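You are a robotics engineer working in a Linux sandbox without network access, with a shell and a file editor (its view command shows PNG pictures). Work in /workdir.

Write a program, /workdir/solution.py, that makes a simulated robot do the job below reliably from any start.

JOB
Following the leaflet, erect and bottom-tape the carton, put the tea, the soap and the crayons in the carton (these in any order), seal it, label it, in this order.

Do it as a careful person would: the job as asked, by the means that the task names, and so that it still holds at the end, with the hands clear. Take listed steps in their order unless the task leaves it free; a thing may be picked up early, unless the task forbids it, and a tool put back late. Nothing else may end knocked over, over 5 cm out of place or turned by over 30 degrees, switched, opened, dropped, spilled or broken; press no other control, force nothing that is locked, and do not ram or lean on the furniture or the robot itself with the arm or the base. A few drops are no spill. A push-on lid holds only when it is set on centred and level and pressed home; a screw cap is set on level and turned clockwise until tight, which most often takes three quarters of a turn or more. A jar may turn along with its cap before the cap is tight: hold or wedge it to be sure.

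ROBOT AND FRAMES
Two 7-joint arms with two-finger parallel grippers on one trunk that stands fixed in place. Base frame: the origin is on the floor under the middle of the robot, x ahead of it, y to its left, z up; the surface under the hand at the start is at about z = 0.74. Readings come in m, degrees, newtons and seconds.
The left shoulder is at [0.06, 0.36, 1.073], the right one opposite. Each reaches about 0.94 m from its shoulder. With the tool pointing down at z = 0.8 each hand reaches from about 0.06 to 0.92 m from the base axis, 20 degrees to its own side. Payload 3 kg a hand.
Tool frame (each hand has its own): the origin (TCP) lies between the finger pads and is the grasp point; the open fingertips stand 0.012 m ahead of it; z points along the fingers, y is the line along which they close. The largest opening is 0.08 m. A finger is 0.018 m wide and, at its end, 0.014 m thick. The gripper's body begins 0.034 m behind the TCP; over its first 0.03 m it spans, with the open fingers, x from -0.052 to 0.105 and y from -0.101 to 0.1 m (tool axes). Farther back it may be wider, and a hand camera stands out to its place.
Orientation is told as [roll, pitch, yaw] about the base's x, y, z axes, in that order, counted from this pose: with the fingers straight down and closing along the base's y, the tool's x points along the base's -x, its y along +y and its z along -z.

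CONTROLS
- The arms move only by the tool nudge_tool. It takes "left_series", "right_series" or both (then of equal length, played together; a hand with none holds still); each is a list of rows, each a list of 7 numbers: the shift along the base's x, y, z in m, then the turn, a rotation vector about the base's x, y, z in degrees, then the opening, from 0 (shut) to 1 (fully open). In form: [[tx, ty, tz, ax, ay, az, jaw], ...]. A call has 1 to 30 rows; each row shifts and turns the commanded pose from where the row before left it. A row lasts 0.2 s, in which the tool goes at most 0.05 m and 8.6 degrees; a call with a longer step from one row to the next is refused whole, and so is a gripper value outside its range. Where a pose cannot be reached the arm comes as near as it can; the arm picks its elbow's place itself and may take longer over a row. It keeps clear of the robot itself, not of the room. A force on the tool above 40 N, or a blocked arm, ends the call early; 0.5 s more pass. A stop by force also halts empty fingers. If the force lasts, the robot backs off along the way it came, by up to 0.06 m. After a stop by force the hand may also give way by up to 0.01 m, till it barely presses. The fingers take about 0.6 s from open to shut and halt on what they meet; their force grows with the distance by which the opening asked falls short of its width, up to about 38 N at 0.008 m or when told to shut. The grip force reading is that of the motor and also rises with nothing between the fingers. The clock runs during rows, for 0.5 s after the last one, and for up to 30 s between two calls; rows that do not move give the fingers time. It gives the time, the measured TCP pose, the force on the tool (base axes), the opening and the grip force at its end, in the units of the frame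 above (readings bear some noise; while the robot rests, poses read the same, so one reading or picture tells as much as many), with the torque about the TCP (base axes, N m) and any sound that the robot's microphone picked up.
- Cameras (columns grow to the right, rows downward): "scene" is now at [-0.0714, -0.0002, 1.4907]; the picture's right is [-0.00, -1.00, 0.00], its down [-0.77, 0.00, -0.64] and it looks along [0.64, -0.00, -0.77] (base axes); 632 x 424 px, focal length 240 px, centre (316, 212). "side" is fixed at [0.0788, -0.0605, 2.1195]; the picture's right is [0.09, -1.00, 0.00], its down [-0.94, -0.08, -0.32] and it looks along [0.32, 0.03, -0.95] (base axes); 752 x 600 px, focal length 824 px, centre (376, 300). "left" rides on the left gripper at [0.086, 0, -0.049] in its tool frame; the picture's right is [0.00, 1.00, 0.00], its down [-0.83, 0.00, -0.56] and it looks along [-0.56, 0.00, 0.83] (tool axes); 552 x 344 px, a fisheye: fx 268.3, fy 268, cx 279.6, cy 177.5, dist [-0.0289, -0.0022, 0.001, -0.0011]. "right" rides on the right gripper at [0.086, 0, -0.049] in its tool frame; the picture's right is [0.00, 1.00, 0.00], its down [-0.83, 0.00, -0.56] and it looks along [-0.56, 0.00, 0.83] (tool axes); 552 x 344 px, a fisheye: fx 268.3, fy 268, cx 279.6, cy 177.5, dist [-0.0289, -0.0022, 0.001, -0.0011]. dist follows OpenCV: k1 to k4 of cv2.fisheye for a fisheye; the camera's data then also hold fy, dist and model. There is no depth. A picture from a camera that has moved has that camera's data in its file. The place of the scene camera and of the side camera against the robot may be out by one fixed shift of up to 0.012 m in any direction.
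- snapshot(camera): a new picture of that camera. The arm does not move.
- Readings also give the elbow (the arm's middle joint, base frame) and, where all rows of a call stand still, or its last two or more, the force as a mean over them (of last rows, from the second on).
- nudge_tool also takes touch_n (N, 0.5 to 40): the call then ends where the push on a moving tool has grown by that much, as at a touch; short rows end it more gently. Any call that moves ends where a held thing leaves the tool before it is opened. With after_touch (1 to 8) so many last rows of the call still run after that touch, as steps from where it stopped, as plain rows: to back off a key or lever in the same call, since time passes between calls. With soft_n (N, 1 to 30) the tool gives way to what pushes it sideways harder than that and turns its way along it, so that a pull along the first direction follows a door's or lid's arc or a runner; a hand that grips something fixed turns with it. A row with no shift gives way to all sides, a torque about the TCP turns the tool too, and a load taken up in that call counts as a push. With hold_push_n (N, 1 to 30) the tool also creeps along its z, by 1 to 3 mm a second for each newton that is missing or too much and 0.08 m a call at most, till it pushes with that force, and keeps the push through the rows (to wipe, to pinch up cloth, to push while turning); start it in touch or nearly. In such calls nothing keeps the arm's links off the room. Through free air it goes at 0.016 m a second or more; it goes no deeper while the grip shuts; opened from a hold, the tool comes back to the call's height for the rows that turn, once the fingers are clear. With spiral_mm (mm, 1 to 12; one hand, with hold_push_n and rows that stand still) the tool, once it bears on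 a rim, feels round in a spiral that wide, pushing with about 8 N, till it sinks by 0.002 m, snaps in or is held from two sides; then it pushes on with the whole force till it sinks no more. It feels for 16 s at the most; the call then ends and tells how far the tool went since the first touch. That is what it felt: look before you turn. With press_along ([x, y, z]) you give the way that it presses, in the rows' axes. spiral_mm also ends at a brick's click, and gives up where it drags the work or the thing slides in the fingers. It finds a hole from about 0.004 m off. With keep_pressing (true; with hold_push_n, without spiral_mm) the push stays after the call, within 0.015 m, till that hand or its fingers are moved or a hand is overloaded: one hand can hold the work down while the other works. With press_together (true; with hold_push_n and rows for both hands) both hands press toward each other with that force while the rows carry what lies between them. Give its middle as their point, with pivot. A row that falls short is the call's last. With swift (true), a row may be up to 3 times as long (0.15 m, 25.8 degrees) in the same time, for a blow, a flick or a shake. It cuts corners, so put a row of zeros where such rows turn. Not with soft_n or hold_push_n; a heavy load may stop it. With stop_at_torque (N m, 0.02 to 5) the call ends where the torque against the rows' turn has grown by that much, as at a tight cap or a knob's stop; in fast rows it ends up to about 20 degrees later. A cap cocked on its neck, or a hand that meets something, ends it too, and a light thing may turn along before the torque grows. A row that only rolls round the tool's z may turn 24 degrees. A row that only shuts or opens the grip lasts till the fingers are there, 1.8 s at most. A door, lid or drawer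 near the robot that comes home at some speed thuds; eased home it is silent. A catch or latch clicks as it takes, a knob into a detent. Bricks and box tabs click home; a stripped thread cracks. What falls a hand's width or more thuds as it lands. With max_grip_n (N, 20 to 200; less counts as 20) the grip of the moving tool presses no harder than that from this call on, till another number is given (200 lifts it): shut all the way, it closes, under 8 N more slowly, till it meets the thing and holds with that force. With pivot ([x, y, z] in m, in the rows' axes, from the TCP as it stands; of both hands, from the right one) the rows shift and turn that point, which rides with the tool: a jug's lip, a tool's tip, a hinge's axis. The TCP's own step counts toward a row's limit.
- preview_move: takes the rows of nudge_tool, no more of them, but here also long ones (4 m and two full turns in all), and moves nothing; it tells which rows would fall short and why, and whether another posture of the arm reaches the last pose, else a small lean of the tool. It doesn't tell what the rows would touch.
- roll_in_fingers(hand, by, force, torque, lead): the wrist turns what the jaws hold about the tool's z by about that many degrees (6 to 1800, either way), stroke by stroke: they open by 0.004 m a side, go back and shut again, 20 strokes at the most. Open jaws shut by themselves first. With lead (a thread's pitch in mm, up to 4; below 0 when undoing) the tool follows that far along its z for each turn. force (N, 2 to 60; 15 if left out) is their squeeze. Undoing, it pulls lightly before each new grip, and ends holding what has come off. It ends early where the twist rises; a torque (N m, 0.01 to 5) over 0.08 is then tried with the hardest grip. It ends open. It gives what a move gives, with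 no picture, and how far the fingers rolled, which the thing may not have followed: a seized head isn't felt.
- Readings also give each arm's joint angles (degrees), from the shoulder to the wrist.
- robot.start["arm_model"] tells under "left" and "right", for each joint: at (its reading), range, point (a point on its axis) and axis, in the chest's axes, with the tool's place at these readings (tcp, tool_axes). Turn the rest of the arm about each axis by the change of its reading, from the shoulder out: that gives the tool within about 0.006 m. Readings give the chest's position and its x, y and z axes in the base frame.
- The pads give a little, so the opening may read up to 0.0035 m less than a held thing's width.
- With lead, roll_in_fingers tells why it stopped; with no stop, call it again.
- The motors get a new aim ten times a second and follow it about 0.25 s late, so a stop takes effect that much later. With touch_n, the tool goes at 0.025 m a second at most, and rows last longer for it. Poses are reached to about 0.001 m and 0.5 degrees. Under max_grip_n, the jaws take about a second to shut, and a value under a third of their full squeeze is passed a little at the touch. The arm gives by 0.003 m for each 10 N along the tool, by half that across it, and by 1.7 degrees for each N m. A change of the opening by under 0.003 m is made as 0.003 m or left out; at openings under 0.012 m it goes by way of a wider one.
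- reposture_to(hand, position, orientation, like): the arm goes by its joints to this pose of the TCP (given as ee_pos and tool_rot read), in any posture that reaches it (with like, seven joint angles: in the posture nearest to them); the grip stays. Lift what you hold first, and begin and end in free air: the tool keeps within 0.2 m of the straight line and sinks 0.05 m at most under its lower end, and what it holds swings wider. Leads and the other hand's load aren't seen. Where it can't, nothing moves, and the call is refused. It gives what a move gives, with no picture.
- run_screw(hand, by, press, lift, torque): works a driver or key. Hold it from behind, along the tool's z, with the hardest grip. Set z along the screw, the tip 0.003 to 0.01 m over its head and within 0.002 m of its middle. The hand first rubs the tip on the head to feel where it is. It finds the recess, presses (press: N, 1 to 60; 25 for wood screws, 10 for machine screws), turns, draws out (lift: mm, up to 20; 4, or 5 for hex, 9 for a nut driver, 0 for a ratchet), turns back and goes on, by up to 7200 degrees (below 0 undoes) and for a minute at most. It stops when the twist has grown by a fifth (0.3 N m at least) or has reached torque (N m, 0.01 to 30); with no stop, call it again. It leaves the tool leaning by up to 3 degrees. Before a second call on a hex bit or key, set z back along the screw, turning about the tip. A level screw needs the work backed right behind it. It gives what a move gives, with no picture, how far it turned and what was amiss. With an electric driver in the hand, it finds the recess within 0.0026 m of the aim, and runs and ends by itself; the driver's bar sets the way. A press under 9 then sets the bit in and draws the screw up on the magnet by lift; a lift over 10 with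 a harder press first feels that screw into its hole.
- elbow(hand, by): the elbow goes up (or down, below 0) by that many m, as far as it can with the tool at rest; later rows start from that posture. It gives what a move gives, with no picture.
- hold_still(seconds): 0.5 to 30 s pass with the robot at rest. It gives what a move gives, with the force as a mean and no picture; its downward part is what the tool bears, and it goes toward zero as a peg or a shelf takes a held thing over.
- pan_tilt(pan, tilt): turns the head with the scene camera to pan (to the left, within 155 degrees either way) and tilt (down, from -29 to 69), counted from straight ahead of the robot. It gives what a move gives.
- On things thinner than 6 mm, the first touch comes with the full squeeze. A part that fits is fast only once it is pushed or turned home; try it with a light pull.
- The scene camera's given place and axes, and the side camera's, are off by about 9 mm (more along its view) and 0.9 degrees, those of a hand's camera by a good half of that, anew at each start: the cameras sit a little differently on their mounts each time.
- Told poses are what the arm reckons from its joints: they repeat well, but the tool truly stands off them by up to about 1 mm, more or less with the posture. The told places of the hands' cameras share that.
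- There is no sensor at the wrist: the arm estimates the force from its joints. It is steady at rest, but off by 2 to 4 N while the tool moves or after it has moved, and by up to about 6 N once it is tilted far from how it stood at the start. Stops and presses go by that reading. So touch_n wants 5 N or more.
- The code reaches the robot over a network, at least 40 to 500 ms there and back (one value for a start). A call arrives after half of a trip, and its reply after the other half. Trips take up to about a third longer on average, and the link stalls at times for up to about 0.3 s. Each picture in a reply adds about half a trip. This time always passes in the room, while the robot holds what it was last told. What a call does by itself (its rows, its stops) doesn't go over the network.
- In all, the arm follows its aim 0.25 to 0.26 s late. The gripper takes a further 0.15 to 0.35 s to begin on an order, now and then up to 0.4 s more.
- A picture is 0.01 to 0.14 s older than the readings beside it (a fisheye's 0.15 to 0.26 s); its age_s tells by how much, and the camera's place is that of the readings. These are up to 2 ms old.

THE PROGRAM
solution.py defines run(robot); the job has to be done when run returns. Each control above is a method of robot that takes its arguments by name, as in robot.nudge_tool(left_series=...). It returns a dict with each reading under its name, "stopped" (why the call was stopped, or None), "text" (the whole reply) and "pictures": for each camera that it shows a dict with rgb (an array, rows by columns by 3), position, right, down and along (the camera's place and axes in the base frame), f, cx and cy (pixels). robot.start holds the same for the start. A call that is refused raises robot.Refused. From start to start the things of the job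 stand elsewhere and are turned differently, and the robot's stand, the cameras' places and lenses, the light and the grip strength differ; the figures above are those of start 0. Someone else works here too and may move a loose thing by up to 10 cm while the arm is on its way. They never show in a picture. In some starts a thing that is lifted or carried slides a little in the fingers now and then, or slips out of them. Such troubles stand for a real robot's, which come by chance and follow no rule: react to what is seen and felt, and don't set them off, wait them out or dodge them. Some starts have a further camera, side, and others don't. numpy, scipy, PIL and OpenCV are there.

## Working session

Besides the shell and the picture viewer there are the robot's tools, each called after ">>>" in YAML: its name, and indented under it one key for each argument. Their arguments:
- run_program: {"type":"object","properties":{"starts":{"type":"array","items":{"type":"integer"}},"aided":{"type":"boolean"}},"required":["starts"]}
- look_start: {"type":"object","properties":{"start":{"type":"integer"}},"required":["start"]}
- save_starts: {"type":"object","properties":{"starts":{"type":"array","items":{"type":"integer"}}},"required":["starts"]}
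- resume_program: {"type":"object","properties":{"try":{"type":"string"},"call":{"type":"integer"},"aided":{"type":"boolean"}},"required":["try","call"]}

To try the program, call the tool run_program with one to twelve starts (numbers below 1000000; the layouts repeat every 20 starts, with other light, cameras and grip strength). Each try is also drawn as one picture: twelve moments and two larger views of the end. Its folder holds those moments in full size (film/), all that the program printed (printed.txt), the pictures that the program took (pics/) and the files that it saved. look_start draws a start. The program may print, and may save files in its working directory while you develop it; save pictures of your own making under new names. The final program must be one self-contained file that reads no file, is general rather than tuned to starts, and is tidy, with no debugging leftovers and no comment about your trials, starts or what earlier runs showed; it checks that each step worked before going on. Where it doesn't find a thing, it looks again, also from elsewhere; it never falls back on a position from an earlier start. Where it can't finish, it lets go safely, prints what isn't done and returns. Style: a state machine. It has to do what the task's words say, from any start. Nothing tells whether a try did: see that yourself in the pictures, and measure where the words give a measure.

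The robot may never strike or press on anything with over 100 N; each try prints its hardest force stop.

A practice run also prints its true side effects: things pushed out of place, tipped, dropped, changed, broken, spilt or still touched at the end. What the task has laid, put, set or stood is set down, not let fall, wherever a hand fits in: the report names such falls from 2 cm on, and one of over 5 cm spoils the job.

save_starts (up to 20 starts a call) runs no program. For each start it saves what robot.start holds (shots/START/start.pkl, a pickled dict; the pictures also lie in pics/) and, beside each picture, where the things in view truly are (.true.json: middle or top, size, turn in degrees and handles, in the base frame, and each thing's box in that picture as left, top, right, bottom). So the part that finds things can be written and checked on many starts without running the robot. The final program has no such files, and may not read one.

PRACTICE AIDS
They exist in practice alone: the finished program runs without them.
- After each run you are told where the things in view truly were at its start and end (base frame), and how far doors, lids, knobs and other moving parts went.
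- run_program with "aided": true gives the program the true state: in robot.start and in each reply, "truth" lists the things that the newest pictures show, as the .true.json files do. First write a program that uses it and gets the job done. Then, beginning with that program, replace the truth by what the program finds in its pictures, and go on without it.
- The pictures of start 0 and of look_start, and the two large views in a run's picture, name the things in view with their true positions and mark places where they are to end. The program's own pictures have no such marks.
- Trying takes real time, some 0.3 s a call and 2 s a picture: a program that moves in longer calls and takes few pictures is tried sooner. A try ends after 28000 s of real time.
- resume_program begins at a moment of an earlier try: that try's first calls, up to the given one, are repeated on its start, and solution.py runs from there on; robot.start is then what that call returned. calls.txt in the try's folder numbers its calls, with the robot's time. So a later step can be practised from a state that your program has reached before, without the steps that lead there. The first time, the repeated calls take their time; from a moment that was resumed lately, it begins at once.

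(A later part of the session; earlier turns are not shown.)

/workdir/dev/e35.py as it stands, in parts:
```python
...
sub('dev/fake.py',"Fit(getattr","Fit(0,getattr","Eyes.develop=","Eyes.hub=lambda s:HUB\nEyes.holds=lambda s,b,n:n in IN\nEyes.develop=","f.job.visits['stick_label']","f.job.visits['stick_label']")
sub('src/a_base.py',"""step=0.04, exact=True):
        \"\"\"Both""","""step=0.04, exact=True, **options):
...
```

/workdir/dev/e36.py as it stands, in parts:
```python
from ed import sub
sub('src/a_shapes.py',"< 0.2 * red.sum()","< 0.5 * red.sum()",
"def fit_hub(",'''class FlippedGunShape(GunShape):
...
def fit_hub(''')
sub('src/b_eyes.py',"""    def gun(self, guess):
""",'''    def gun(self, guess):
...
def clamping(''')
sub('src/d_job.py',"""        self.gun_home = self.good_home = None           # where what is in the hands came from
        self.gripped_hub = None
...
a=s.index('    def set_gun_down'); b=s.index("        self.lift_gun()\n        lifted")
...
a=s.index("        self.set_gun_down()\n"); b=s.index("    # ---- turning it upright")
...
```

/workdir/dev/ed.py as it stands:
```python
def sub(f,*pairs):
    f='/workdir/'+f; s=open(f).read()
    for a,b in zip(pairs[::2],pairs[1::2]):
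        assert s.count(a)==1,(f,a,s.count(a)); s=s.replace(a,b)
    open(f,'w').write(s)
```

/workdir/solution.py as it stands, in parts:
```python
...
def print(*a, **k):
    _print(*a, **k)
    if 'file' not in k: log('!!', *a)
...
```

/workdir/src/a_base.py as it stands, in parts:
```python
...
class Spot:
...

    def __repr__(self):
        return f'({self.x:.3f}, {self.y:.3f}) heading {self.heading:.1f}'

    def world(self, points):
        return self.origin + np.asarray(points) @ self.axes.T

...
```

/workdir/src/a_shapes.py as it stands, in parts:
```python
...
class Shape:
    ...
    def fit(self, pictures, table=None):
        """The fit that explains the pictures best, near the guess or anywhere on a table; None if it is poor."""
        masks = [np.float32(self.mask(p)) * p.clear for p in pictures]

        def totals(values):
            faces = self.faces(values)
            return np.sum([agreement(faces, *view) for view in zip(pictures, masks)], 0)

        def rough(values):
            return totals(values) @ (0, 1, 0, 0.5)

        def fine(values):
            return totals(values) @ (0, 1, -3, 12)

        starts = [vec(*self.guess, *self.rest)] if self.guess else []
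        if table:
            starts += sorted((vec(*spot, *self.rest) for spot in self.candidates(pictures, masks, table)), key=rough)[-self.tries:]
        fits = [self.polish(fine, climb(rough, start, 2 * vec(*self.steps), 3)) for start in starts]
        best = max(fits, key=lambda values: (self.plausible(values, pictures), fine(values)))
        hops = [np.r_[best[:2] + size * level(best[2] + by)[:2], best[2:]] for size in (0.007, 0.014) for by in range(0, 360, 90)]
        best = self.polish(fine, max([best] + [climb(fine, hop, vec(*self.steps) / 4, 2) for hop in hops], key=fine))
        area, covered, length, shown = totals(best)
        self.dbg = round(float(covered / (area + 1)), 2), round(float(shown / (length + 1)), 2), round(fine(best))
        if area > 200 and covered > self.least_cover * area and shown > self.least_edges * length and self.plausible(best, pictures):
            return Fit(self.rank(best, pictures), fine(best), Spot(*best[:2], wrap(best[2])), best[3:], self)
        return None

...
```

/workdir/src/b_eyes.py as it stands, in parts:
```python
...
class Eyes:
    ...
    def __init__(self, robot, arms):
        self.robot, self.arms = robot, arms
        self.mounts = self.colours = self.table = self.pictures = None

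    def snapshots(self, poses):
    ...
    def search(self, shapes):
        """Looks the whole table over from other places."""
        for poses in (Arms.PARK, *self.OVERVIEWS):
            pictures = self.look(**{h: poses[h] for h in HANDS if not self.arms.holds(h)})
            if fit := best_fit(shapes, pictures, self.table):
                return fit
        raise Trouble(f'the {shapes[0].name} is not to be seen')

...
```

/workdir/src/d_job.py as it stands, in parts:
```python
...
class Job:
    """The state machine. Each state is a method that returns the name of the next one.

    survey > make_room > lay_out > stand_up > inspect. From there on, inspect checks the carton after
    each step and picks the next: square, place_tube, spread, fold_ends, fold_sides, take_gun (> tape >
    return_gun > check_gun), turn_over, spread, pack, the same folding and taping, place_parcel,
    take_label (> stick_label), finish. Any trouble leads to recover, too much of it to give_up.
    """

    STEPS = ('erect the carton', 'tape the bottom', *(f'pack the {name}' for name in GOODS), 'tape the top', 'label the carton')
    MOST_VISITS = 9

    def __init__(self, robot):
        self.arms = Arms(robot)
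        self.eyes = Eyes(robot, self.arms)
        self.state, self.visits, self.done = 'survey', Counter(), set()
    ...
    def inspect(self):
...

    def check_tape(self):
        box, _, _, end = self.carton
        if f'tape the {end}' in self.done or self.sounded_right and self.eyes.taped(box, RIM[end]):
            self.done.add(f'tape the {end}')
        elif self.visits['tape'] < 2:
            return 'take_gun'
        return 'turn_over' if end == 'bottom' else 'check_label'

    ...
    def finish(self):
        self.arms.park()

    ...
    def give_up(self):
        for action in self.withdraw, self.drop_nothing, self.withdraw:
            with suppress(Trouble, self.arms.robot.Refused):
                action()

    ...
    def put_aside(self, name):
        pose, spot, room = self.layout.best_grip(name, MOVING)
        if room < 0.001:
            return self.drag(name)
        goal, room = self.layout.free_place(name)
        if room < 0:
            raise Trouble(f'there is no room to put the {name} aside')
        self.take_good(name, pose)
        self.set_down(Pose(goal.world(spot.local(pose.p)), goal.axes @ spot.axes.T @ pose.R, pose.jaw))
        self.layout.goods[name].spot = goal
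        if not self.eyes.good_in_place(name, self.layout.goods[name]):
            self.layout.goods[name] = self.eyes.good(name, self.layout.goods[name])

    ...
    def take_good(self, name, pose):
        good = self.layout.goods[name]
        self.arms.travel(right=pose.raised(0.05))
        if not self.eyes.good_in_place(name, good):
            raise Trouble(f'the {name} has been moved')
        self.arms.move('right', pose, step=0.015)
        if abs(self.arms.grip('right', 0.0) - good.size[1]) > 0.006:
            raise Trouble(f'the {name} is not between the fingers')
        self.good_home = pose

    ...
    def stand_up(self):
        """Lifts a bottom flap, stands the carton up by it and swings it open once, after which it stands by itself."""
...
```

```bash
cd /workdir; cp -r src /workdir/dev/src_086; python3 - <<'EOF'
import sys; sys.path.insert(0,'dev')
from ed import sub
sub('src/a_shapes.py', "        self.dbg = round(float(covered / (area + 1)), 2), round(float(shown / (length + 1)), 2), round(fine(best))\n", "")
sub('src/a_base.py', """    def __repr__(self):
        return f'({self.x:.3f}, {self.y:.3f}) heading {self.heading:.1f}'

""", "")
sub('B', "    res = None\n", """    s = s.replace("        if area > 200 and covered", "        self.dbg = round(float(covered / (area + 1)), 2), round(float(shown / (length + 1)), 2), round(fine(best))\\n        if area > 200 and covered")
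    s = s.replace("    def world(self, points):", "    def __repr__(self):\\n        return f'({self.x:.3f}, {self.y:.3f}) heading {self.heading:.1f}'\\n\\n    def world(self, points):")
    res = None
""")
sub('src/d_job.py', """    survey > make_room > lay_out > stand_up > inspect. From there on, inspect checks the carton after
    each step and picks the next: square, place_tube, spread, fold_ends, fold_sides, take_gun (> tape >
    return_gun > check_gun), turn_over, spread, pack, the same folding and taping, place_parcel,
    take_label (> stick_label), finish. Any trouble leads to recover, too much of it to give_up.
""", """    It begins with survey > make_room > lay_out > stand_up. From there on, inspect looks at the carton
    after each step and picks the next one, or the same one again:
      erecting   square, place_tube
      shutting   spread, fold_ends, fold_sides, centre
      taping     take_gun > tape > return_gun > check_gun (> replace_gun), check_tape
      packing    turn_over, spread, pack; then shutting and taping once more
      labelling  check_label > place_parcel > take_label > stick_label > dab_label, finish
    Any trouble leads to recover, too much of it to give_up.
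""",
"f'the {name} has been moved'", "f'someone has moved the {name}'",
"f'the {name} is not between the fingers'", "f'the fingers have missed the {name}'",
"f'there is no room to put the {name} aside'", "f'there is no room to put the {name} aside'",
"""    def check_tape(self):
""", """    def check_tape(self):
        \"\"\"The seam is seen taped shut. If a tab is in doubt it is taped once more, and if the doubt stays it is reported.\"\"\"
""")
sub('src/b_eyes.py', "f'the {shapes[0].name} is not to be seen'", "f'no picture shows the {shapes[0].name}'")
EOF
./B final; python3 - <<'EOF'
import ast, re, collections
s=open('/workdir/solution.py').read(); t=ast.parse(s)
names=set()
for n in ast.walk(t):
    if isinstance(n,(ast.FunctionDef,ast.ClassDef)): names.add(n.name)
    elif isinstance(n,ast.Name) and isinstance(n.ctx,ast.Store): names.add(n.id)
    elif isinstance(n,ast.Attribute) and isinstance(n.ctx,ast.Store): names.add(n.attr)
    elif isinstance(n,ast.alias): names.add((n.asname or n.name))
    elif isinstance(n,ast.arg): names.add(n.arg)
loads=collections.Counter()
for n in ast.walk(t):
    if isinstance(n,ast.Name) and isinstance(n.ctx,ast.Load): loads[n.id]+=1
    elif isinstance(n,ast.Attribute) and isinstance(n.ctx,ast.Load): loads[n.attr]+=1
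    elif isinstance(n,ast.Constant) and isinstance(n.value,str): loads[n.value]+=1
print([x for x in names if not loads[x]])
for f in ast.walk(t):
    if isinstance(f,ast.FunctionDef):
        st={n.id for n in ast.walk(f) if isinstance(n,ast.Name) and isinstance(n.ctx,ast.Store)}|{a.arg for a in f.args.args}
        ld={n.id for n in ast.walk(f) if isinstance(n,ast.Name) and isinstance(n.ctx,ast.Load)}
        u=st-ld-{'_','self'}
        if u: print(f.name,u)
print(max(map(len,s.splitlines())), len(s.splitlines()))
EOF
grep -n -i -E "start [0-9]|trial|dbg|debug|run [0-9]" solution.py | head
```

```text
['__call__', '__iter__', '_']
plausible {'values', 'pictures'}
rank {'values', 'pictures'}
plausible {'pictures'}
148 1839
520:                trial = 2 * values - start if move is None else values + move
521:                if (value := score(trial)) > best:
522:                    values, best = trial, value
724:        def score(trial):
725:            return fine(trial) - 12 * np.minimum(abs(trial[4:] - self.rest[1:]), 20).sum()
1241:        trial, least = copy(self), 1
1242:        trial.goods = dict(self.goods)
1244:            spot, room = trial.free_place(name)
1245:            trial.goods[name] = Block(spot, self.goods[name].size)
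```

>>> run_program:
  starts: [100,101,102,103,104,105,106,107,108,109,110,111]

```text
start 100: the program ran to its end; ended at 1276 s after 565 calls; force stops 0; side effects: none; picture: runs/087_start100/film.png
truly, at the start (base frame, m): tea middle [0.581, -0.371, 0.77], turned 52.0 degrees; carton inside top [0.425, 0.201, 0.813], turned -102.0 degrees; soap middle [0.509, -0.199, 0.757], turned 20.0 degrees; crayons middle [0.409, -0.327, 0.754], turned -161.0 degrees; return waybill middle [0.69, -0.245, 0.815], turned -68.0 degrees; carton left top flap middle [0.556, 0.205, 0.748], turned to 0.0 degrees (shut 90.0, open 0.0); label feeder middle [0.714, -0.235, 0.777], turned -68.0 degrees; carton left wall middle [0.475, 0.221, 0.748], turned to 2.0 degrees (shut 90.0, open 0.0); carton front top flap middle [0.553, 0.174, 0.742], turned to 0.0 degrees (shut 90.0, open 0.0); carton back top flap middle [0.525, 0.037, 0.751], turned to 0.0 degrees (shut 90.0, open 0.0); carton back wall middle [0.44, 0.055, 0.751], turned to 178.0 degrees (shut 90.0, open 0.0); carton left bottom flap middle [0.394, 0.238, 0.748], turned to 0.0 degrees (shut 90.0, open 0.0); carton front bottom flap middle [0.384, 0.21, 0.742], turned to 0.0 degrees (shut 90.0, open 0.0); carton right top flap middle [0.515, 0.009, 0.744], turned to -0.0 degrees (shut 90.0, open 0.0); carton right wall middle [0.434, 0.025, 0.744], turned to 2.0 degrees (shut 90.0, open 0.0); carton back bottom flap middle [0.356, 0.073, 0.751], turned to 0.0 degrees (shut 90.0, open 0.0)
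truly, at the end (base frame, m): carton middle [0.479, 0.03, 0.792], turned 1.0 degrees; tea middle [0.43, -0.041, 0.777], turned -90.0 degrees; soap middle [0.521, -0.041, 0.764], turned -90.0 degrees; crayons middle [0.525, -0.039, 0.795], turned 91.0 degrees; return waybill middle [0.481, -0.007, 0.845], turned 91.0 degrees; carton back top flap middle [0.487, -0.077, 0.843], turned to 90.2 degrees (shut 90.0, open 0.0); carton left top flap middle [0.417, -0.04, 0.839], turned to 89.9 degrees (shut 90.0, open 0.0); carton back wall middle [0.487, -0.113, 0.792], turned to 92.8 degrees (shut 90.0, open 0.0); carton right top flap middle [0.549, -0.042, 0.839], turned to 89.9 degrees (shut 90.0, open 0.0); red tape gun middle [0.545, 0.417, 0.769], turned 3.0 degrees; carton front top flap middle [0.48, -0.005, 0.843], turned to 90.2 degrees (shut 90.0, open 0.0)
truly, parts that move: carton left top flap turns from 90 (shut) to 0 (open) degrees: 0 at the start, -0.8 to 109.8 on the way, 89.9 at the end; carton left wall turns from 90 (shut) to 0 (open) degrees: 2 at the start, 2 to 135 on the way, 87.2 at the end; carton front top flap turns from 90 (shut) to 0 (open) degrees: 0 at the start, -117.3 to 90.9 on the way, 90.2 at the end; carton back top flap turns from 90 (shut) to 0 (open) degrees: 0 at the start, -116.3 to 90.3 on the way, 90.2 at the end; carton back wall turns from 90 (shut) to 0 (open) degrees: 178 at the start, 45 to 178 on the way, 92.8 at the end; carton left bottom flap turns from 90 (shut) to 0 (open) degrees: 0 at the start, 0 to 110.6 on the way, 89.7 at the end; carton front bottom flap turns from 90 (shut) to 0 (open) degrees: 0 at the start, -79 to 90.9 on the way, 90 at the end; carton right top flap turns from 90 (shut) to 0 (open)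 degrees: -0 at the start, -0 to 108.1 on the way, 89.9 at the end
make_room: stopped in row 8 (right hand): the held thing left the tool; the commanded pose is now the measured one
The carton is packed, sealed and labelled.

start 101: the program ran to its end; ended at 1239 s after 631 calls; force stops 0; side effects: none; picture: runs/087_start101/film.png
truly, at the start (base frame, m): carton middle [0.457, 0.132, 0.742], turned -105.0 degrees; tea middle [0.42, -0.2, 0.77], turned -17.0 degrees; carton inside top [0.413, 0.143, 0.813], turned -105.0 degrees; soap middle [0.334, -0.178, 0.757], turned 11.0 degrees; crayons middle [0.365, -0.383, 0.754], turned 88.0 degrees; return waybill middle [0.541, -0.239, 0.815], turned -119.0 degrees; label feeder middle [0.564, -0.252, 0.777], turned -119.0 degrees; carton left top flap middle [0.544, 0.139, 0.748], turned to 0.0 degrees (shut 90.0, open 0.0); red tape gun middle [0.485, 0.408, 0.769], turned 4.0 degrees; leaflet middle [0.765, 0.065, 0.873], turned -88.0 degrees; carton left wall middle [0.464, 0.161, 0.748], turned to 2.0 degrees (shut 90.0, open 0.0); carton front top flap middle [0.54, 0.109, 0.742], turned to 0.0 degrees (shut 90.0, open 0.0); carton left bottom flap middle [0.385, 0.182, 0.748], turned to 0.0 degrees (shut 90.0, open 0.0); carton front bottom flap middle [0.373, 0.154, 0.742], turned to 0.0 degrees (shut 90.0, open 0.0); carton right top flap middle [0.492, -0.054, 0.744], turned to -0.0 degrees (shut 90.0, open 0.0); carton back top flap middle [0.504, -0.026, 0.751], turned to 0.0 degrees (shut 90.0, open 0.0)
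truly, at the end (base frame, m): carton middle [0.397, 0.142, 0.792], turned 0.0 degrees; tea middle [0.347, 0.071, 0.777], turned 90.0 degrees; carton inside top [0.397, 0.07, 0.748], turned 0.0 degrees; soap middle [0.44, 0.071, 0.764], turned -90.0 degrees; crayons middle [0.441, 0.071, 0.795], turned -89.0 degrees; return waybill middle [0.397, 0.106, 0.845], turned 89.0 degrees; label feeder middle [0.564, -0.252, 0.777], turned -119.0 degrees; red tape gun middle [0.485, 0.41, 0.769], turned 4.0 degrees
truly, parts that move: carton left top flap turns from 90 (shut) to 0 (open) degrees: 0 at the start, -0.8 to 110.2 on the way, 89.9 at the end; carton left wall turns from 90 (shut) to 0 (open) degrees: 2 at the start, 2 to 135 on the way, 87.2 at the end; carton front top flap turns from 90 (shut) to 0 (open) degrees: 0 at the start, -115.3 to 90.9 on the way, 90.2 at the end; carton left bottom flap turns from 90 (shut) to 0 (open) degrees: 0 at the start, 0 to 114.5 on the way, 89.7 at the end; carton front bottom flap turns from 90 (shut) to 0 (open) degrees: 0 at the start, -79.2 to 91 on the way, 90 at the end; carton right top flap turns from 90 (shut) to 0 (open) degrees: -0 at the start, -0 to 108.3 on the way, 89.9 at the end; carton back top flap turns from 90 (shut) to 0 (open) degrees: 0 at the start, -116.5 to 90.4 on the way, 90.2 at the end; carton right wall turns from 90 (shut) to 0 (open) degrees: 2 at the start, 2 to 135 on the way, 87.2 at the end
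make_room: someone has moved the tea
The carton is packed, sealed and labelled.

start 102: the program ran to its end; ended at 1388 s after 585 calls; force stops 0; side effects: none; picture: runs/087_start102/film.png
truly, at the start (base frame, m): tea middle [0.558, -0.021, 0.77], turned -33.0 degrees; carton inside top [0.51, 0.291, 0.813], turned -132.0 degrees; soap middle [0.382, -0.026, 0.757], turned -80.0 degrees; crayons middle [0.375, -0.27, 0.754], turned 69.0 degrees; return waybill middle [0.513, -0.205, 0.815], turned -69.0 degrees; carton back bottom flap middle [0.385, 0.215, 0.751], turned to 0.0 degrees (shut 90.0, open 0.0); carton front bottom flap middle [0.479, 0.319, 0.742], turned to 0.0 degrees (shut 90.0, open 0.0); carton back wall middle [0.45, 0.157, 0.751], turned to 178.0 degrees (shut 90.0, open 0.0); label feeder middle [0.538, -0.195, 0.777], turned -69.0 degrees; carton left bottom flap middle [0.502, 0.339, 0.748], turned to 0.0 degrees (shut 90.0, open 0.0); carton right bottom flap middle [0.368, 0.19, 0.744], turned to -0.0 degrees (shut 90.0, open 0.0); carton left wall middle [0.563, 0.284, 0.748], turned to 2.0 degrees (shut 90.0, open 0.0); carton right wall middle [0.429, 0.135, 0.744], turned to 2.0 degrees (shut 90.0, open 0.0); carton back top flap middle [0.514, 0.1, 0.751], turned to 0.0 degrees (shut 90.0, open 0.0); carton front top flap middle [0.607, 0.204, 0.742], turned to 0.0 degrees (shut 90.0, open 0.0); carton left top flap middle [0.625, 0.229, 0.748], turned to 0.0 degrees (shut 90.0, open 0.0)
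truly, at the end (base frame, m): carton middle [0.476, 0.18, 0.792], turned -13.0 degrees; tea middle [0.41, 0.125, 0.777], turned 76.0 degrees; carton inside top [0.459, 0.11, 0.748], turned -13.0 degrees; soap middle [0.498, 0.103, 0.764], turned -103.0 degrees; crayons middle [0.501, 0.102, 0.795], turned -103.0 degrees; return waybill middle [0.466, 0.147, 0.845], turned 76.0 degrees; label feeder middle [0.538, -0.195, 0.777], turned -69.0 degrees; red tape gun middle [0.596, 0.529, 0.769], turned 2.0 degrees
truly, parts that move: carton back bottom flap turns from 90 (shut) to 0 (open) degrees: 0 at the start, -80.6 to 90.3 on the way, 90 at the end; carton front bottom flap turns from 90 (shut) to 0 (open) degrees: 0 at the start, -78.6 to 91 on the way, 90 at the end; carton back wall turns from 90 (shut) to 0 (open) degrees: 178 at the start, 45 to 178 on the way, 92.1 at the end; carton left bottom flap turns from 90 (shut) to 0 (open) degrees: 0 at the start, 0 to 108.3 on the way, 89.7 at the end; carton right bottom flap turns from 90 (shut) to 0 (open) degrees: -0 at the start, -0 to 110.8 on the way, 89.7 at the end; carton left wall turns from 90 (shut) to 0 (open) degrees: 2 at the start, 2 to 135 on the way, 87.9 at the end; carton right wall turns from 90 (shut) to 0 (open) degrees: 2 at the start, 2 to 135 on the way, 87.9 at the end; carton back top flap turns from 90 (shut) to 0 (open) degrees: 0 at the start, -116.2 to 90.3 on the way, 90.1 at the end
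The carton is packed, sealed and labelled.

start 103: the program ran to its end; ended at 1127 s after 582 calls; force stops 0; side effects: none; picture: runs/087_start103/film.png
truly, at the start (base frame, m): tea middle [0.534, -0.035, 0.77], turned 101.0 degrees; carton inside top [0.445, 0.25, 0.813], turned -90.0 degrees; soap middle [0.355, -0.08, 0.757], turned -178.0 degrees; crayons middle [0.459, -0.301, 0.754], turned 99.0 degrees; return waybill middle [0.565, -0.19, 0.815], turned -90.0 degrees; label feeder middle [0.591, -0.19, 0.777], turned -90.0 degrees; carton left top flap middle [0.572, 0.28, 0.748], turned to 0.0 degrees (shut 90.0, open 0.0); carton left wall middle [0.49, 0.28, 0.748], turned to 2.0 degrees (shut 90.0, open 0.0); carton front top flap middle [0.576, 0.25, 0.742], turned to 0.0 degrees (shut 90.0, open 0.0); carton left bottom flap middle [0.407, 0.28, 0.748], turned to 0.0 degrees (shut 90.0, open 0.0); red tape gun middle [0.534, 0.504, 0.769], turned 10.0 degrees; carton front bottom flap middle [0.404, 0.25, 0.742], turned to 0.0 degrees (shut 90.0, open 0.0); carton back top flap middle [0.576, 0.11, 0.751], turned to 0.0 degrees (shut 90.0, open 0.0); carton back wall middle [0.49, 0.11, 0.751], turned to 178.0 degrees (shut 90.0, open 0.0); carton back bottom flap middle [0.404, 0.11, 0.751], turned to 0.0 degrees (shut 90.0, open 0.0); carton right wall middle [0.49, 0.08, 0.744], turned to 2.0 degrees (shut 90.0, open 0.0)
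truly, at the end (base frame, m): carton middle [0.485, 0.16, 0.792], turned -15.0 degrees; tea middle [0.42, 0.105, 0.777], turned -105.0 degrees; carton inside top [0.467, 0.091, 0.748], turned -15.0 degrees; soap middle [0.511, 0.082, 0.764], turned 77.0 degrees; crayons middle [0.511, 0.081, 0.795], turned 75.0 degrees; return waybill middle [0.475, 0.122, 0.845], turned 76.0 degrees; red tape gun middle [0.537, 0.507, 0.769], turned 9.0 degrees; label feeder middle [0.591, -0.19, 0.777], turned -90.0 degrees
truly, parts that move: carton left top flap turns from 90 (shut) to 0 (open) degrees: 0 at the start, -1.3 to 110.1 on the way, 89.9 at the end; carton left wall turns from 90 (shut) to 0 (open) degrees: 2 at the start, 2 to 135 on the way, 87.5 at the end; carton front top flap turns from 90 (shut) to 0 (open) degrees: 0 at the start, -116.7 to 90.9 on the way, 90.2 at the end; carton left bottom flap turns from 90 (shut) to 0 (open) degrees: 0 at the start, 0 to 112 on the way, 89.7 at the end; carton front bottom flap turns from 90 (shut) to 0 (open) degrees: 0 at the start, -78.1 to 91 on the way, 90 at the end; carton back top flap turns from 90 (shut) to 0 (open) degrees: 0 at the start, -115.7 to 90.3 on the way, 90.2 at the end; carton back wall turns from 90 (shut) to 0 (open) degrees: 178 at the start, 45 to 178 on the way, 92.5 at the end; carton back bottom flap turns from 90 (shut) to 0 (open) degrees: 0 at the start, -80.3 to 90.4 on the way, 90 at the end
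The carton is packed, sealed and labelled.

start 104: the program ran to its end; ended at 937 s after 462 calls; force stops 8, the hardest at 49 N; side effects: none; picture: runs/087_start104/film.png
truly, at the start (base frame, m): carton middle [0.559, 0.389, 0.742], turned 0.0 degrees; tea middle [0.534, 0.15, 0.77], turned 125.0 degrees; carton inside top [0.559, 0.345, 0.813], turned 0.0 degrees; soap middle [0.57, 0.039, 0.757], turned -109.0 degrees; crayons middle [0.454, -0.15, 0.754], turned 48.0 degrees; return waybill middle [0.602, -0.144, 0.815], turned -65.0 degrees; label feeder middle [0.626, -0.133, 0.777], turned -65.0 degrees; carton left wall middle [0.528, 0.389, 0.748], turned to 2.0 degrees (shut 90.0, open 0.0); carton left bottom flap middle [0.529, 0.307, 0.748], turned to 0.0 degrees (shut 90.0, open 0.0); carton front bottom flap middle [0.559, 0.303, 0.742], turned to 0.0 degrees (shut 90.0, open 0.0); carton left top flap middle [0.528, 0.472, 0.748], turned to 0.0 degrees (shut 90.0, open 0.0); carton front top flap middle [0.558, 0.476, 0.742], turned to 0.0 degrees (shut 90.0, open 0.0); carton back wall middle [0.698, 0.39, 0.751], turned to 178.0 degrees (shut 90.0, open 0.0); carton back bottom flap middle [0.699, 0.304, 0.751], turned to 0.0 degrees (shut 90.0, open 0.0); carton back top flap middle [0.698, 0.477, 0.751], turned to 0.0 degrees (shut 90.0, open 0.0); carton right bottom flap middle [0.729, 0.308, 0.744], turned to -0.0 degrees (shut 90.0, open 0.0)
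truly, at the end (base frame, m): carton middle [0.522, 0.188, 0.861], turned 167.0 degrees; tea middle [0.751, -0.22, 0.77], turned 90.0 degrees; carton inside top [0.506, 0.118, 0.906], turned 167.0 degrees; soap middle [0.449, -0.24, 0.757], turned -90.0 degrees; crayons middle [0.454, -0.15, 0.754], turned 48.0 degrees; return waybill middle [0.602, -0.144, 0.815], turned -65.0 degrees
truly, parts that move: carton left wall turns from 90 (shut) to 0 (open) degrees: 2 at the start, 2 to 135 on the way, 89 at the end; carton left bottom flap turns from 90 (shut) to 0 (open) degrees: 0 at the start, 0 to 114.3 on the way, 87.6 at the end; carton front bottom flap turns from 90 (shut) to 0 (open) degrees: 0 at the start, -77.3 to 91 on the way, 52.6 at the end; carton left top flap turns from 90 (shut) to 0 (open) degrees: 0 at the start, -1.4 to 0 on the way, -0.9 at the end; carton front top flap turns from 90 (shut) to 0 (open) degrees: 0 at the start, -1.5 to 2.7 on the way, 0.8 at the end; carton back wall turns from 90 (shut) to 0 (open) degrees: 178 at the start, 45 to 178 on the way, 91 at the end; carton back bottom flap turns from 90 (shut) to 0 (open) degrees: 0 at the start, -81.5 to 90.6 on the way, 50.8 at the end; carton back top flap turns from 90 (shut) to 0 (open) degrees: 0 at the start, -0.7 to 4.8 on the way, 1.4 at the end
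make_room: someone has moved the tea
take_gun: stopped in row 20 (left hand): the held thing left the tool; the commanded pose is now the measured one
replace_gun: stopped in row 7 (left hand): the force on the tool passed its limit at 40 N (the readings are from after the stop); the commanded pose is now the measured one
replace_gun: stopped in row 7 (left hand): the force on the tool passed its limit at 40 N (the readings are from after the stop); the commanded pose is now the measured one
replace_gun: stopped in row 7 (left hand): the force on the tool passed its limit at 48 N (the readings are from after the stop); the commanded pose is now the measured one
replace_gun: stopped in row 7 (left hand): the force on the tool passed its limit at 40 N (the readings are from after the stop); the commanded pose is now the measured one
take_gun: stopped in row 7 (left hand): the force on the tool passed its limit at 49 N (the readings are from after the stop); the commanded pose is now the measured one
take_gun: stopped in row 7 (left hand): the force on the tool passed its limit at 40 N (the readings are from after the stop); the commanded pose is now the measured one
take_gun: stopped in row 7 (left hand): the force on the tool passed its limit at 40 N (the readings are from after the stop); the commanded pose is now the measured one
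take_gun: stopped in row 7 (left hand): the force on the tool passed its limit at 40 N (the readings are from after the stop); the commanded pose is now the measured one
Not done: tape the bottom, pack the tea, pack the soap, pack the crayons, tape the top, label the carton

start 105: the program ran to its end; ended at 1530 s after 757 calls; force stops 2, the hardest at 54 N; side effects: none; picture: runs/087_start105/film.png
truly, at the start (base frame, m): tea middle [0.694, -0.08, 0.77], turned 84.0 degrees; carton inside top [0.527, 0.257, 0.813], turned -108.0 degrees; soap middle [0.446, -0.202, 0.757], turned -64.0 degrees; crayons middle [0.468, -0.385, 0.754], turned -136.0 degrees; return waybill middle [0.615, -0.24, 0.815], turned -90.0 degrees; carton left bottom flap middle [0.5, 0.298, 0.748], turned to 0.0 degrees (shut 90.0, open 0.0); carton left wall middle [0.579, 0.272, 0.748], turned to 2.0 degrees (shut 90.0, open 0.0); red tape gun middle [0.584, 0.454, 0.769], turned 10.0 degrees; carton front bottom flap middle [0.487, 0.27, 0.742], turned to 0.0 degrees (shut 90.0, open 0.0); carton left top flap middle [0.657, 0.246, 0.748], turned to 0.0 degrees (shut 90.0, open 0.0); carton front top flap middle [0.651, 0.216, 0.742], turned to 0.0 degrees (shut 90.0, open 0.0); label feeder middle [0.641, -0.24, 0.777], turned -90.0 degrees; carton back wall middle [0.525, 0.11, 0.751], turned to 178.0 degrees (shut 90.0, open 0.0); carton back bottom flap middle [0.443, 0.138, 0.751], turned to 0.0 degrees (shut 90.0, open 0.0); carton back top flap middle [0.607, 0.083, 0.751], turned to 0.0 degrees (shut 90.0, open 0.0); carton right bottom flap middle [0.437, 0.108, 0.744], turned to -0.0 degrees (shut 90.0, open 0.0)
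truly, at the end (base frame, m): carton middle [0.513, 0.101, 0.792], turned -4.0 degrees; tea middle [0.458, 0.036, 0.777], turned -95.0 degrees; carton inside top [0.508, 0.03, 0.748], turned -4.0 degrees; soap middle [0.551, 0.029, 0.764], turned -94.0 degrees; crayons middle [0.553, 0.029, 0.795], turned 86.0 degrees; return waybill middle [0.51, 0.064, 0.845], turned 86.0 degrees; red tape gun middle [0.499, 0.437, 0.789], turned -90.0 degrees; label feeder middle [0.641, -0.24, 0.777], turned -90.0 degrees; carton back top flap middle [0.511, -0.007, 0.843], turned to 90.2 degrees (shut 90.0, open 0.0)
truly, parts that move: carton left bottom flap turns from 90 (shut) to 0 (open) degrees: 0 at the start, 0 to 110.4 on the way, 89.7 at the end; carton left wall turns from 90 (shut) to 0 (open) degrees: 2 at the start, 2 to 135 on the way, 87.4 at the end; carton front bottom flap turns from 90 (shut) to 0 (open) degrees: 0 at the start, -78.8 to 90.9 on the way, 90 at the end; carton left top flap turns from 90 (shut) to 0 (open) degrees: 0 at the start, -0.9 to 110 on the way, 89.9 at the end; carton front top flap turns from 90 (shut) to 0 (open) degrees: 0 at the start, -115.7 to 90.9 on the way, 90.2 at the end; carton back wall turns from 90 (shut) to 0 (open) degrees: 178 at the start, 45 to 178 on the way, 92.6 at the end; carton back bottom flap turns from 90 (shut) to 0 (open) degrees: 0 at the start, -79.8 to 90.3 on the way, 90 at the end; carton back top flap turns from 90 (shut) to 0 (open) degrees: 0 at the start, -115 to 90.3 on the way, 90.2 at the end
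return_gun: stopped (left hand): the held thing left the tool; the commanded pose is now the measured one
replace_gun: stopped in row 9 (left hand): the force on the tool passed its limit at 54 N (the readings are from after the stop); the commanded pose is now the measured one
check_gun: stopped in row 3 (left hand): the force on the tool passed its limit at 40 N (the readings are from after the stop); the commanded pose is now the measured one
check_gun: the tape gun cannot be measured
replace_gun: the gun's handle is not between the fingers
check_gun: the tape gun cannot be measured
replace_gun: the gun's handle is not between the fingers
The carton is packed, sealed and labelled.

start 106: the program ran to its end; ended at 511 s after 340 calls; force stops 0; side effects: none; picture: runs/087_start106/film.png
truly, at the start (base frame, m): tea middle [0.306, -0.112, 0.77], turned 101.0 degrees; carton inside top [0.393, 0.232, 0.813], turned -111.0 degrees; soap middle [0.299, -0.223, 0.757], turned -1.0 degrees; crayons middle [0.378, -0.338, 0.754], turned 12.0 degrees; return waybill middle [0.505, -0.139, 0.815], turned -93.0 degrees; carton left top flap middle [0.523, 0.213, 0.748], turned to 0.0 degrees (shut 90.0, open 0.0); carton left wall middle [0.446, 0.244, 0.748], turned to 2.0 degrees (shut 90.0, open 0.0); carton front top flap middle [0.515, 0.184, 0.742], turned to 0.0 degrees (shut 90.0, open 0.0); red tape gun middle [0.458, 0.442, 0.769], turned -1.0 degrees; carton left bottom flap middle [0.369, 0.274, 0.748], turned to 0.0 degrees (shut 90.0, open 0.0); label feeder middle [0.532, -0.141, 0.777], turned -93.0 degrees; carton front bottom flap middle [0.354, 0.247, 0.742], turned to 0.0 degrees (shut 90.0, open 0.0); carton back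 top flap middle [0.464, 0.054, 0.751], turned to 0.0 degrees (shut 90.0, open 0.0); carton back wall middle [0.384, 0.085, 0.751], turned to 178.0 degrees (shut 90.0, open 0.0); leaflet middle [0.787, 0.084, 0.873], turned -93.0 degrees; carton right top flap middle [0.449, 0.027, 0.744], turned to -0.0 degrees (shut 90.0, open 0.0)
truly, at the end (base frame, m): tea middle [0.306, -0.112, 0.77], turned 101.0 degrees; carton inside top [0.393, 0.232, 0.813], turned -111.0 degrees; soap middle [0.299, -0.223, 0.757], turned -1.0 degrees; crayons middle [0.378, -0.338, 0.754], turned 12.0 degrees; return waybill middle [0.505, -0.139, 0.815], turned -93.0 degrees; red tape gun middle [0.458, 0.442, 0.769], turned -1.0 degrees; label feeder middle [0.532, -0.141, 0.777], turned -93.0 degrees
truly, parts that move: carton left top flap turns from 90 (shut) to 0 (open) degrees: 0 at the start, 0 to 0 on the way, 0 at the end; carton left wall turns from 90 (shut) to 0 (open) degrees: 2 at the start, 2 to 2 on the way, 2 at the end; carton front top flap turns from 90 (shut) to 0 (open) degrees: 0 at the start, 0 to 0 on the way, 0 at the end; carton left bottom flap turns from 90 (shut) to 0 (open) degrees: 0 at the start, 0 to 0 on the way, 0 at the end; carton front bottom flap turns from 90 (shut) to 0 (open) degrees: 0 at the start, 0 to 0 on the way, 0 at the end; carton back top flap turns from 90 (shut) to 0 (open) degrees: 0 at the start, 0 to 0 on the way, 0 at the end; carton back wall turns from 90 (shut) to 0 (open) degrees: 178 at the start, 178 to 178 on the way, 178 at the end; carton right top flap turns from 90 (shut) to 0 (open) degrees: -0 at the start, -0 to -0 on the way, -0 at the end
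make_room: the tea cannot be measured
make_room: the tea cannot be measured
make_room: the tea cannot be measured
make_room: the tea cannot be measured
make_room: the tea cannot be measured
make_room: the tea cannot be measured
make_room: the tea cannot be measured
make_room: the tea cannot be measured
make_room: the tea cannot be measured
Not done: erect the carton, tape the bottom, pack the tea, pack the soap, pack the crayons, tape the top, label the carton

start 107: the program ran to its end; ended at 1217 s after 609 calls; force stops 0; side effects: none; picture: runs/087_start107/film.png
truly, at the start (base frame, m): tea middle [0.468, -0.125, 0.77], turned -87.0 degrees; carton inside top [0.463, 0.163, 0.813], turned -104.0 degrees; soap middle [0.399, -0.213, 0.757], turned -78.0 degrees; crayons middle [0.409, -0.336, 0.754], turned 113.0 degrees; return waybill middle [0.566, -0.345, 0.815], turned -71.0 degrees; carton left top flap middle [0.593, 0.162, 0.748], turned to 0.0 degrees (shut 90.0, open 0.0); label feeder middle [0.591, -0.336, 0.777], turned -71.0 degrees; carton front top flap middle [0.59, 0.131, 0.742], turned to 0.0 degrees (shut 90.0, open 0.0); carton left wall middle [0.513, 0.181, 0.748], turned to 2.0 degrees (shut 90.0, open 0.0); red tape gun middle [0.567, 0.357, 0.769], turned 6.0 degrees; carton left bottom flap middle [0.433, 0.201, 0.748], turned to 0.0 degrees (shut 90.0, open 0.0); carton front bottom flap middle [0.422, 0.173, 0.742], turned to 0.0 degrees (shut 90.0, open 0.0); carton back top flap middle [0.556, -0.004, 0.751], turned to 0.0 degrees (shut 90.0, open 0.0); carton back wall middle [0.472, 0.016, 0.751], turned to 178.0 degrees (shut 90.0, open 0.0); carton right top flap middle [0.545, -0.033,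 0.744], turned to -0.0 degrees (shut 90.0, open 0.0); carton right wall middle [0.465, -0.013, 0.744], turned to 2.0 degrees (shut 90.0, open 0.0)
truly, at the end (base frame, m): carton middle [0.458, 0.025, 0.792], turned 1.0 degrees; tea middle [0.409, -0.045, 0.777], turned 90.0 degrees; carton inside top [0.459, -0.047, 0.748], turned 1.0 degrees; soap middle [0.501, -0.044, 0.764], turned -90.0 degrees; crayons middle [0.505, -0.046, 0.795], turned 90.0 degrees; return waybill middle [0.458, -0.01, 0.845], turned 91.0 degrees; carton back top flap middle [0.466, -0.083, 0.843], turned to 90.2 degrees (shut 90.0, open 0.0); label feeder middle [0.591, -0.336, 0.777], turned -71.0 degrees; carton back wall middle [0.466, -0.119, 0.792], turned to 92.8 degrees (shut 90.0, open 0.0); carton left top flap middle [0.396, -0.046, 0.839], turned to 89.9 degrees (shut 90.0, open 0.0); carton right top flap middle [0.529, -0.048, 0.839], turned to 89.9 degrees (shut 90.0, open 0.0); carton front top flap middle [0.459, -0.011, 0.843], turned to 90.2 degrees (shut 90.0, open 0.0)
truly, parts that move: carton left top flap turns from 90 (shut) to 0 (open) degrees: 0 at the start, -0.8 to 110.6 on the way, 89.9 at the end; carton front top flap turns from 90 (shut) to 0 (open) degrees: 0 at the start, -117.1 to 90.9 on the way, 90.2 at the end; carton left wall turns from 90 (shut) to 0 (open) degrees: 2 at the start, 2 to 135 on the way, 87.2 at the end; carton left bottom flap turns from 90 (shut) to 0 (open) degrees: 0 at the start, 0 to 110 on the way, 89.7 at the end; carton front bottom flap turns from 90 (shut) to 0 (open) degrees: 0 at the start, -78.1 to 90.9 on the way, 90 at the end; carton back top flap turns from 90 (shut) to 0 (open) degrees: 0 at the start,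 -114.8 to 90.3 on the way, 90.2 at the end; carton back wall turns from 90 (shut) to 0 (open) degrees: 178 at the start, 45 to 178 on the way, 92.8 at the end; carton right top flap turns from 90 (shut) to 0 (open) degrees: -0 at the start, -0 to 107.8 on the way, 89.9 at the end
stand_up: the bottom flap is not between the fingers
recover: the right hand cannot reach its pose
The carton is packed, sealed and labelled.

start 108: the program ran to its end; ended at 1254 s after 570 calls; force stops 0; side effects: none; picture: runs/087_start108/film.png
truly, at the start (base frame, m): carton middle [0.484, 0.354, 0.742], turned -3.0 degrees; tea middle [0.412, -0.183, 0.77], turned 117.0 degrees; carton inside top [0.482, 0.309, 0.813], turned -3.0 degrees; soap middle [0.493, 0.098, 0.757], turned -126.0 degrees; crayons middle [0.385, 0.07, 0.754], turned 18.0 degrees; return waybill middle [0.538, -0.064, 0.815], turned -108.0 degrees; label feeder middle [0.563, -0.072, 0.777], turned -108.0 degrees; carton left top flap middle [0.458, 0.438, 0.748], turned to 0.0 degrees (shut 90.0, open 0.0); carton front top flap middle [0.488, 0.44, 0.742], turned to 0.0 degrees (shut 90.0, open 0.0); carton left wall middle [0.454, 0.355, 0.748], turned to 2.0 degrees (shut 90.0, open 0.0); carton back top flap middle [0.628, 0.433, 0.751], turned to 0.0 degrees (shut 90.0, open 0.0); red tape gun middle [0.569, 0.573, 0.769], turned 10.0 degrees; leaflet middle [0.842, 0.217, 0.873], turned -107.0 degrees; carton left bottom flap middle [0.45, 0.273, 0.748], turned to 0.0 degrees (shut 90.0, open 0.0); carton back wall middle [0.624, 0.347, 0.751], turned to 178.0 degrees (shut 90.0, open 0.0); carton front bottom flap middle [0.48, 0.268, 0.742], turned to 0.0 degrees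 (shut 90.0, open 0.0)
truly, at the end (base frame, m): carton middle [0.488, 0.279, 0.792], turned -14.0 degrees; tea middle [0.425, 0.222, 0.777], turned -104.0 degrees; carton inside top [0.471, 0.21, 0.748], turned -14.0 degrees; soap middle [0.51, 0.201, 0.764], turned -103.0 degrees; crayons middle [0.514, 0.201, 0.795], turned -104.0 degrees; return waybill middle [0.476, 0.241, 0.845], turned 78.0 degrees; red tape gun middle [0.571, 0.576, 0.769], turned 9.0 degrees
truly, parts that move: carton left top flap turns from 90 (shut) to 0 (open) degrees: 0 at the start, -1.4 to 111.2 on the way, 89.9 at the end; carton front top flap turns from 90 (shut) to 0 (open) degrees: 0 at the start, -116.3 to 91.1 on the way, 90.2 at the end; carton left wall turns from 90 (shut) to 0 (open) degrees: 2 at the start, 2 to 135 on the way, 87.9 at the end; carton back top flap turns from 90 (shut) to 0 (open) degrees: 0 at the start, -116 to 90.3 on the way, 90.2 at the end; carton left bottom flap turns from 90 (shut) to 0 (open) degrees: 0 at the start, 0 to 106.1 on the way, 89.7 at the end; carton back wall turns from 90 (shut) to 0 (open) degrees: 178 at the start, 45 to 178 on the way, 92.1 at the end; carton front bottom flap turns from 90 (shut) to 0 (open) degrees: 0 at the start, -79.7 to 90.9 on the way, 90 at the end; carton back bottom flap turns from 90 (shut) to 0 (open) degrees: 0 at the start, -78.7 to 90.3 on the way, 90 at the end
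The carton is packed, sealed and labelled.

start 109: the program ran to its end; ended at 1170 s after 595 calls; force stops 0; side effects: none; picture: runs/087_start109/film.png
truly, at the start (base frame, m): tea middle [0.517, -0.103, 0.77], turned -28.0 degrees; carton inside top [0.524, 0.218, 0.813], turned -79.0 degrees; soap middle [0.39, -0.13, 0.757], turned -82.0 degrees; crayons middle [0.483, -0.244, 0.754], turned 70.0 degrees; return waybill middle [0.655, -0.104, 0.815], turned -81.0 degrees; label feeder middle [0.681, -0.099, 0.777], turned -81.0 degrees; carton left wall middle [0.562, 0.256, 0.748], turned to 2.0 degrees (shut 90.0, open 0.0); carton left bottom flap middle [0.481, 0.241, 0.748], turned to 0.0 degrees (shut 90.0, open 0.0); carton right bottom flap middle [0.519, 0.044, 0.744], turned to -0.0 degrees (shut 90.0, open 0.0); carton right wall middle [0.6, 0.06, 0.744], turned to 2.0 degrees (shut 90.0, open 0.0); carton left top flap middle [0.643, 0.272, 0.748], turned to 0.0 degrees (shut 90.0, open 0.0); carton front bottom flap middle [0.483, 0.21, 0.742], turned to 0.0 degrees (shut 90.0, open 0.0); carton back bottom flap middle [0.51, 0.073, 0.751], turned to 0.0 degrees (shut 90.0, open 0.0); carton back wall middle [0.594, 0.089, 0.751], turned to 178.0 degrees (shut 90.0, open 0.0); red tape gun middle [0.567, 0.502, 0.769], turned 23.0 degrees; carton right top flap middle [0.681, 0.076, 0.744], turned to -0.0 degrees (shut 90.0, open 0.0)
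truly, at the end (base frame, m): carton middle [0.474, 0.211, 0.792], turned -14.0 degrees; tea middle [0.408, 0.154, 0.777], turned 76.0 degrees; carton inside top [0.457, 0.141, 0.748], turned -14.0 degrees; soap middle [0.5, 0.132, 0.764], turned -103.0 degrees; crayons middle [0.501, 0.131, 0.795], turned 76.0 degrees; return waybill middle [0.464, 0.172, 0.845], turned 76.0 degrees; red tape gun middle [0.569, 0.504, 0.769], turned 22.0 degrees
truly, parts that move: carton left wall turns from 90 (shut) to 0 (open) degrees: 2 at the start, 2 to 135 on the way, 87.2 at the end; carton left bottom flap turns from 90 (shut) to 0 (open) degrees: 0 at the start, 0 to 111.1 on the way, 89.7 at the end; carton right bottom flap turns from 90 (shut) to 0 (open) degrees: -0 at the start, -0 to 107.7 on the way, 89.8 at the end; carton right wall turns from 90 (shut) to 0 (open) degrees: 2 at the start, 2 to 135 on the way, 87.2 at the end; carton left top flap turns from 90 (shut) to 0 (open) degrees: 0 at the start, -1.4 to 110.6 on the way, 89.9 at the end; carton front bottom flap turns from 90 (shut) to 0 (open) degrees: 0 at the start, -78.7 to 90.9 on the way, 90 at the end; carton back bottom flap turns from 90 (shut) to 0 (open) degrees: 0 at the start, -79.6 to 90.6 on the way, 90 at the end; carton back wall turns from 90 (shut) to 0 (open) degrees: 178 at the start, 45 to 178 on the way, 92.8 at the end
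The carton is packed, sealed and labelled.

start 110: the program ran to its end; ended at 1424 s after 656 calls; force stops 0; side effects: none; picture: runs/087_start110/film.png
truly, at the start (base frame, m): tea middle [0.734, -0.096, 0.77], turned 19.0 degrees; carton inside top [0.594, 0.245, 0.813], turned -88.0 degrees; soap middle [0.515, -0.2, 0.757], turned -90.0 degrees; crayons middle [0.497, -0.355, 0.754], turned -38.0 degrees; return waybill middle [0.665, -0.24, 0.815], turned -90.0 degrees; carton left bottom flap middle [0.555, 0.274, 0.748], turned to 0.0 degrees (shut 90.0, open 0.0); carton front bottom flap middle [0.552, 0.244, 0.742], turned to 0.0 degrees (shut 90.0, open 0.0); carton left wall middle [0.637, 0.277, 0.748], turned to 2.0 degrees (shut 90.0, open 0.0); label feeder middle [0.691, -0.24, 0.777], turned -90.0 degrees; carton back bottom flap middle [0.557, 0.104, 0.751], turned to 0.0 degrees (shut 90.0, open 0.0); carton left top flap middle [0.72, 0.28, 0.748], turned to 0.0 degrees (shut 90.0, open 0.0); carton back wall middle [0.644, 0.107, 0.751], turned to 178.0 degrees (shut 90.0, open 0.0); carton front top flap middle [0.725, 0.25, 0.742], turned to 0.0 degrees (shut 90.0, open 0.0); carton right bottom flap middle [0.562, 0.074, 0.744], turned to -0.0 degrees (shut 90.0, open 0.0); red tape gun middle [0.634, 0.454, 0.769], turned 10.0 degrees; carton right wall middle [0.645, 0.077, 0.744], turned to 2.0 degrees (shut 90.0, open 0.0)
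truly, at the end (base frame, m): carton middle [0.548, 0.092, 0.792], turned 0.0 degrees; tea middle [0.5, 0.02, 0.777], turned 91.0 degrees; carton inside top [0.548, 0.02, 0.748], turned 0.0 degrees; crayons middle [0.594, 0.021, 0.795], turned -89.0 degrees; return waybill middle [0.547, 0.053, 0.845], turned 91.0 degrees
truly, parts that move: carton left bottom flap turns from 90 (shut) to 0 (open) degrees: 0 at the start, 0 to 113.1 on the way, 89.7 at the end; carton front bottom flap turns from 90 (shut) to 0 (open) degrees: 0 at the start, -78.7 to 91 on the way, 90 at the end; carton left wall turns from 90 (shut) to 0 (open) degrees: 2 at the start, 2 to 135 on the way, 87.4 at the end; carton back bottom flap turns from 90 (shut) to 0 (open) degrees: 0 at the start, -80.2 to 90.3 on the way, 90 at the end; carton left top flap turns from 90 (shut) to 0 (open) degrees: 0 at the start, -0.7 to 109.8 on the way, 89.9 at the end; carton back wall turns from 90 (shut) to 0 (open) degrees: 178 at the start, 45 to 178 on the way, 92.6 at the end; carton front top flap turns from 90 (shut) to 0 (open) degrees: 0 at the start, -116.1 to 90.9 on the way, 90.2 at the end; carton right bottom flap turns from 90 (shut) to 0 (open) degrees: -0 at the start, -0 to 106.7 on the way, 89.8 at the end
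The carton is packed, sealed and labelled.

start 111: the program ran to its end; ended at 1412 s after 629 calls; force stops 0; side effects: none; picture: runs/087_start111/film.png
truly, at the start (base frame, m): tea middle [0.57, 0.043, 0.77], turned 74.0 degrees; carton inside top [0.509, 0.436, 0.813], turned -124.0 degrees; soap middle [0.445, -0.042, 0.757], turned -42.0 degrees; crayons middle [0.564, -0.207, 0.754], turned -105.0 degrees; return waybill middle [0.586, -0.089, 0.815], turned -92.0 degrees; label feeder middle [0.613, -0.089, 0.777], turned -92.0 degrees; carton back bottom flap middle [0.396, 0.344, 0.751], turned to 0.0 degrees (shut 90.0, open 0.0); carton front bottom flap middle [0.474, 0.46, 0.742], turned to 0.0 degrees (shut 90.0, open 0.0); carton left bottom flap middle [0.494, 0.482, 0.748], turned to 0.0 degrees (shut 90.0, open 0.0); carton back wall middle [0.467, 0.295, 0.751], turned to 178.0 degrees (shut 90.0, open 0.0); carton right wall middle [0.45, 0.27, 0.744], turned to 2.0 degrees (shut 90.0, open 0.0); carton left wall middle [0.563, 0.436, 0.748], turned to 2.0 degrees (shut 90.0, open 0.0); carton back top flap middle [0.539, 0.247, 0.751], turned to 0.0 degrees (shut 90.0, open 0.0); carton right top flap middle [0.519, 0.224, 0.744], turned to -0.0 degrees (shut 90.0, open 0.0); carton front top flap middle [0.617, 0.363, 0.742], turned to 0.0 degrees (shut 90.0, open 0.0); carton left top flap middle [0.631, 0.39, 0.748], turned to 0.0 degrees (shut 90.0, open 0.0)
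truly, at the end (base frame, m): carton middle [0.476, 0.24, 0.792], turned -14.0 degrees; tea middle [0.411, 0.184, 0.777], turned -104.0 degrees; carton inside top [0.458, 0.171, 0.748], turned -14.0 degrees; soap middle [0.501, 0.161, 0.764], turned -103.0 degrees; crayons middle [0.501, 0.162, 0.795], turned 75.0 degrees; return waybill middle [0.465, 0.207, 0.845], turned 77.0 degrees; red tape gun middle [0.584, 0.621, 0.769], turned -3.0 degrees
truly, parts that move: carton back bottom flap turns from 90 (shut) to 0 (open) degrees: 0 at the start, -80.7 to 90.5 on the way, 90 at the end; carton front bottom flap turns from 90 (shut) to 0 (open) degrees: 0 at the start, -78.3 to 90.9 on the way, 90 at the end; carton left bottom flap turns from 90 (shut) to 0 (open) degrees: 0 at the start, 0 to 110 on the way, 89.7 at the end; carton back wall turns from 90 (shut) to 0 (open) degrees: 178 at the start, 45 to 178 on the way, 92.7 at the end; carton right wall turns from 90 (shut) to 0 (open) degrees: 2 at the start, 2 to 135 on the way, 87.3 at the end; carton left wall turns from 90 (shut) to 0 (open) degrees: 2 at the start, 2 to 135 on the way, 87.3 at the end; carton back top flap turns from 90 (shut) to 0 (open) degrees: 0 at the start, -115.8 to 90.3 on the way, 90.2 at the end; carton right top flap turns from 90 (shut) to 0 (open) degrees: -0 at the start, -0 to 106.9 on the way, 89.9 at the end
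The carton is packed, sealed and labelled.
```

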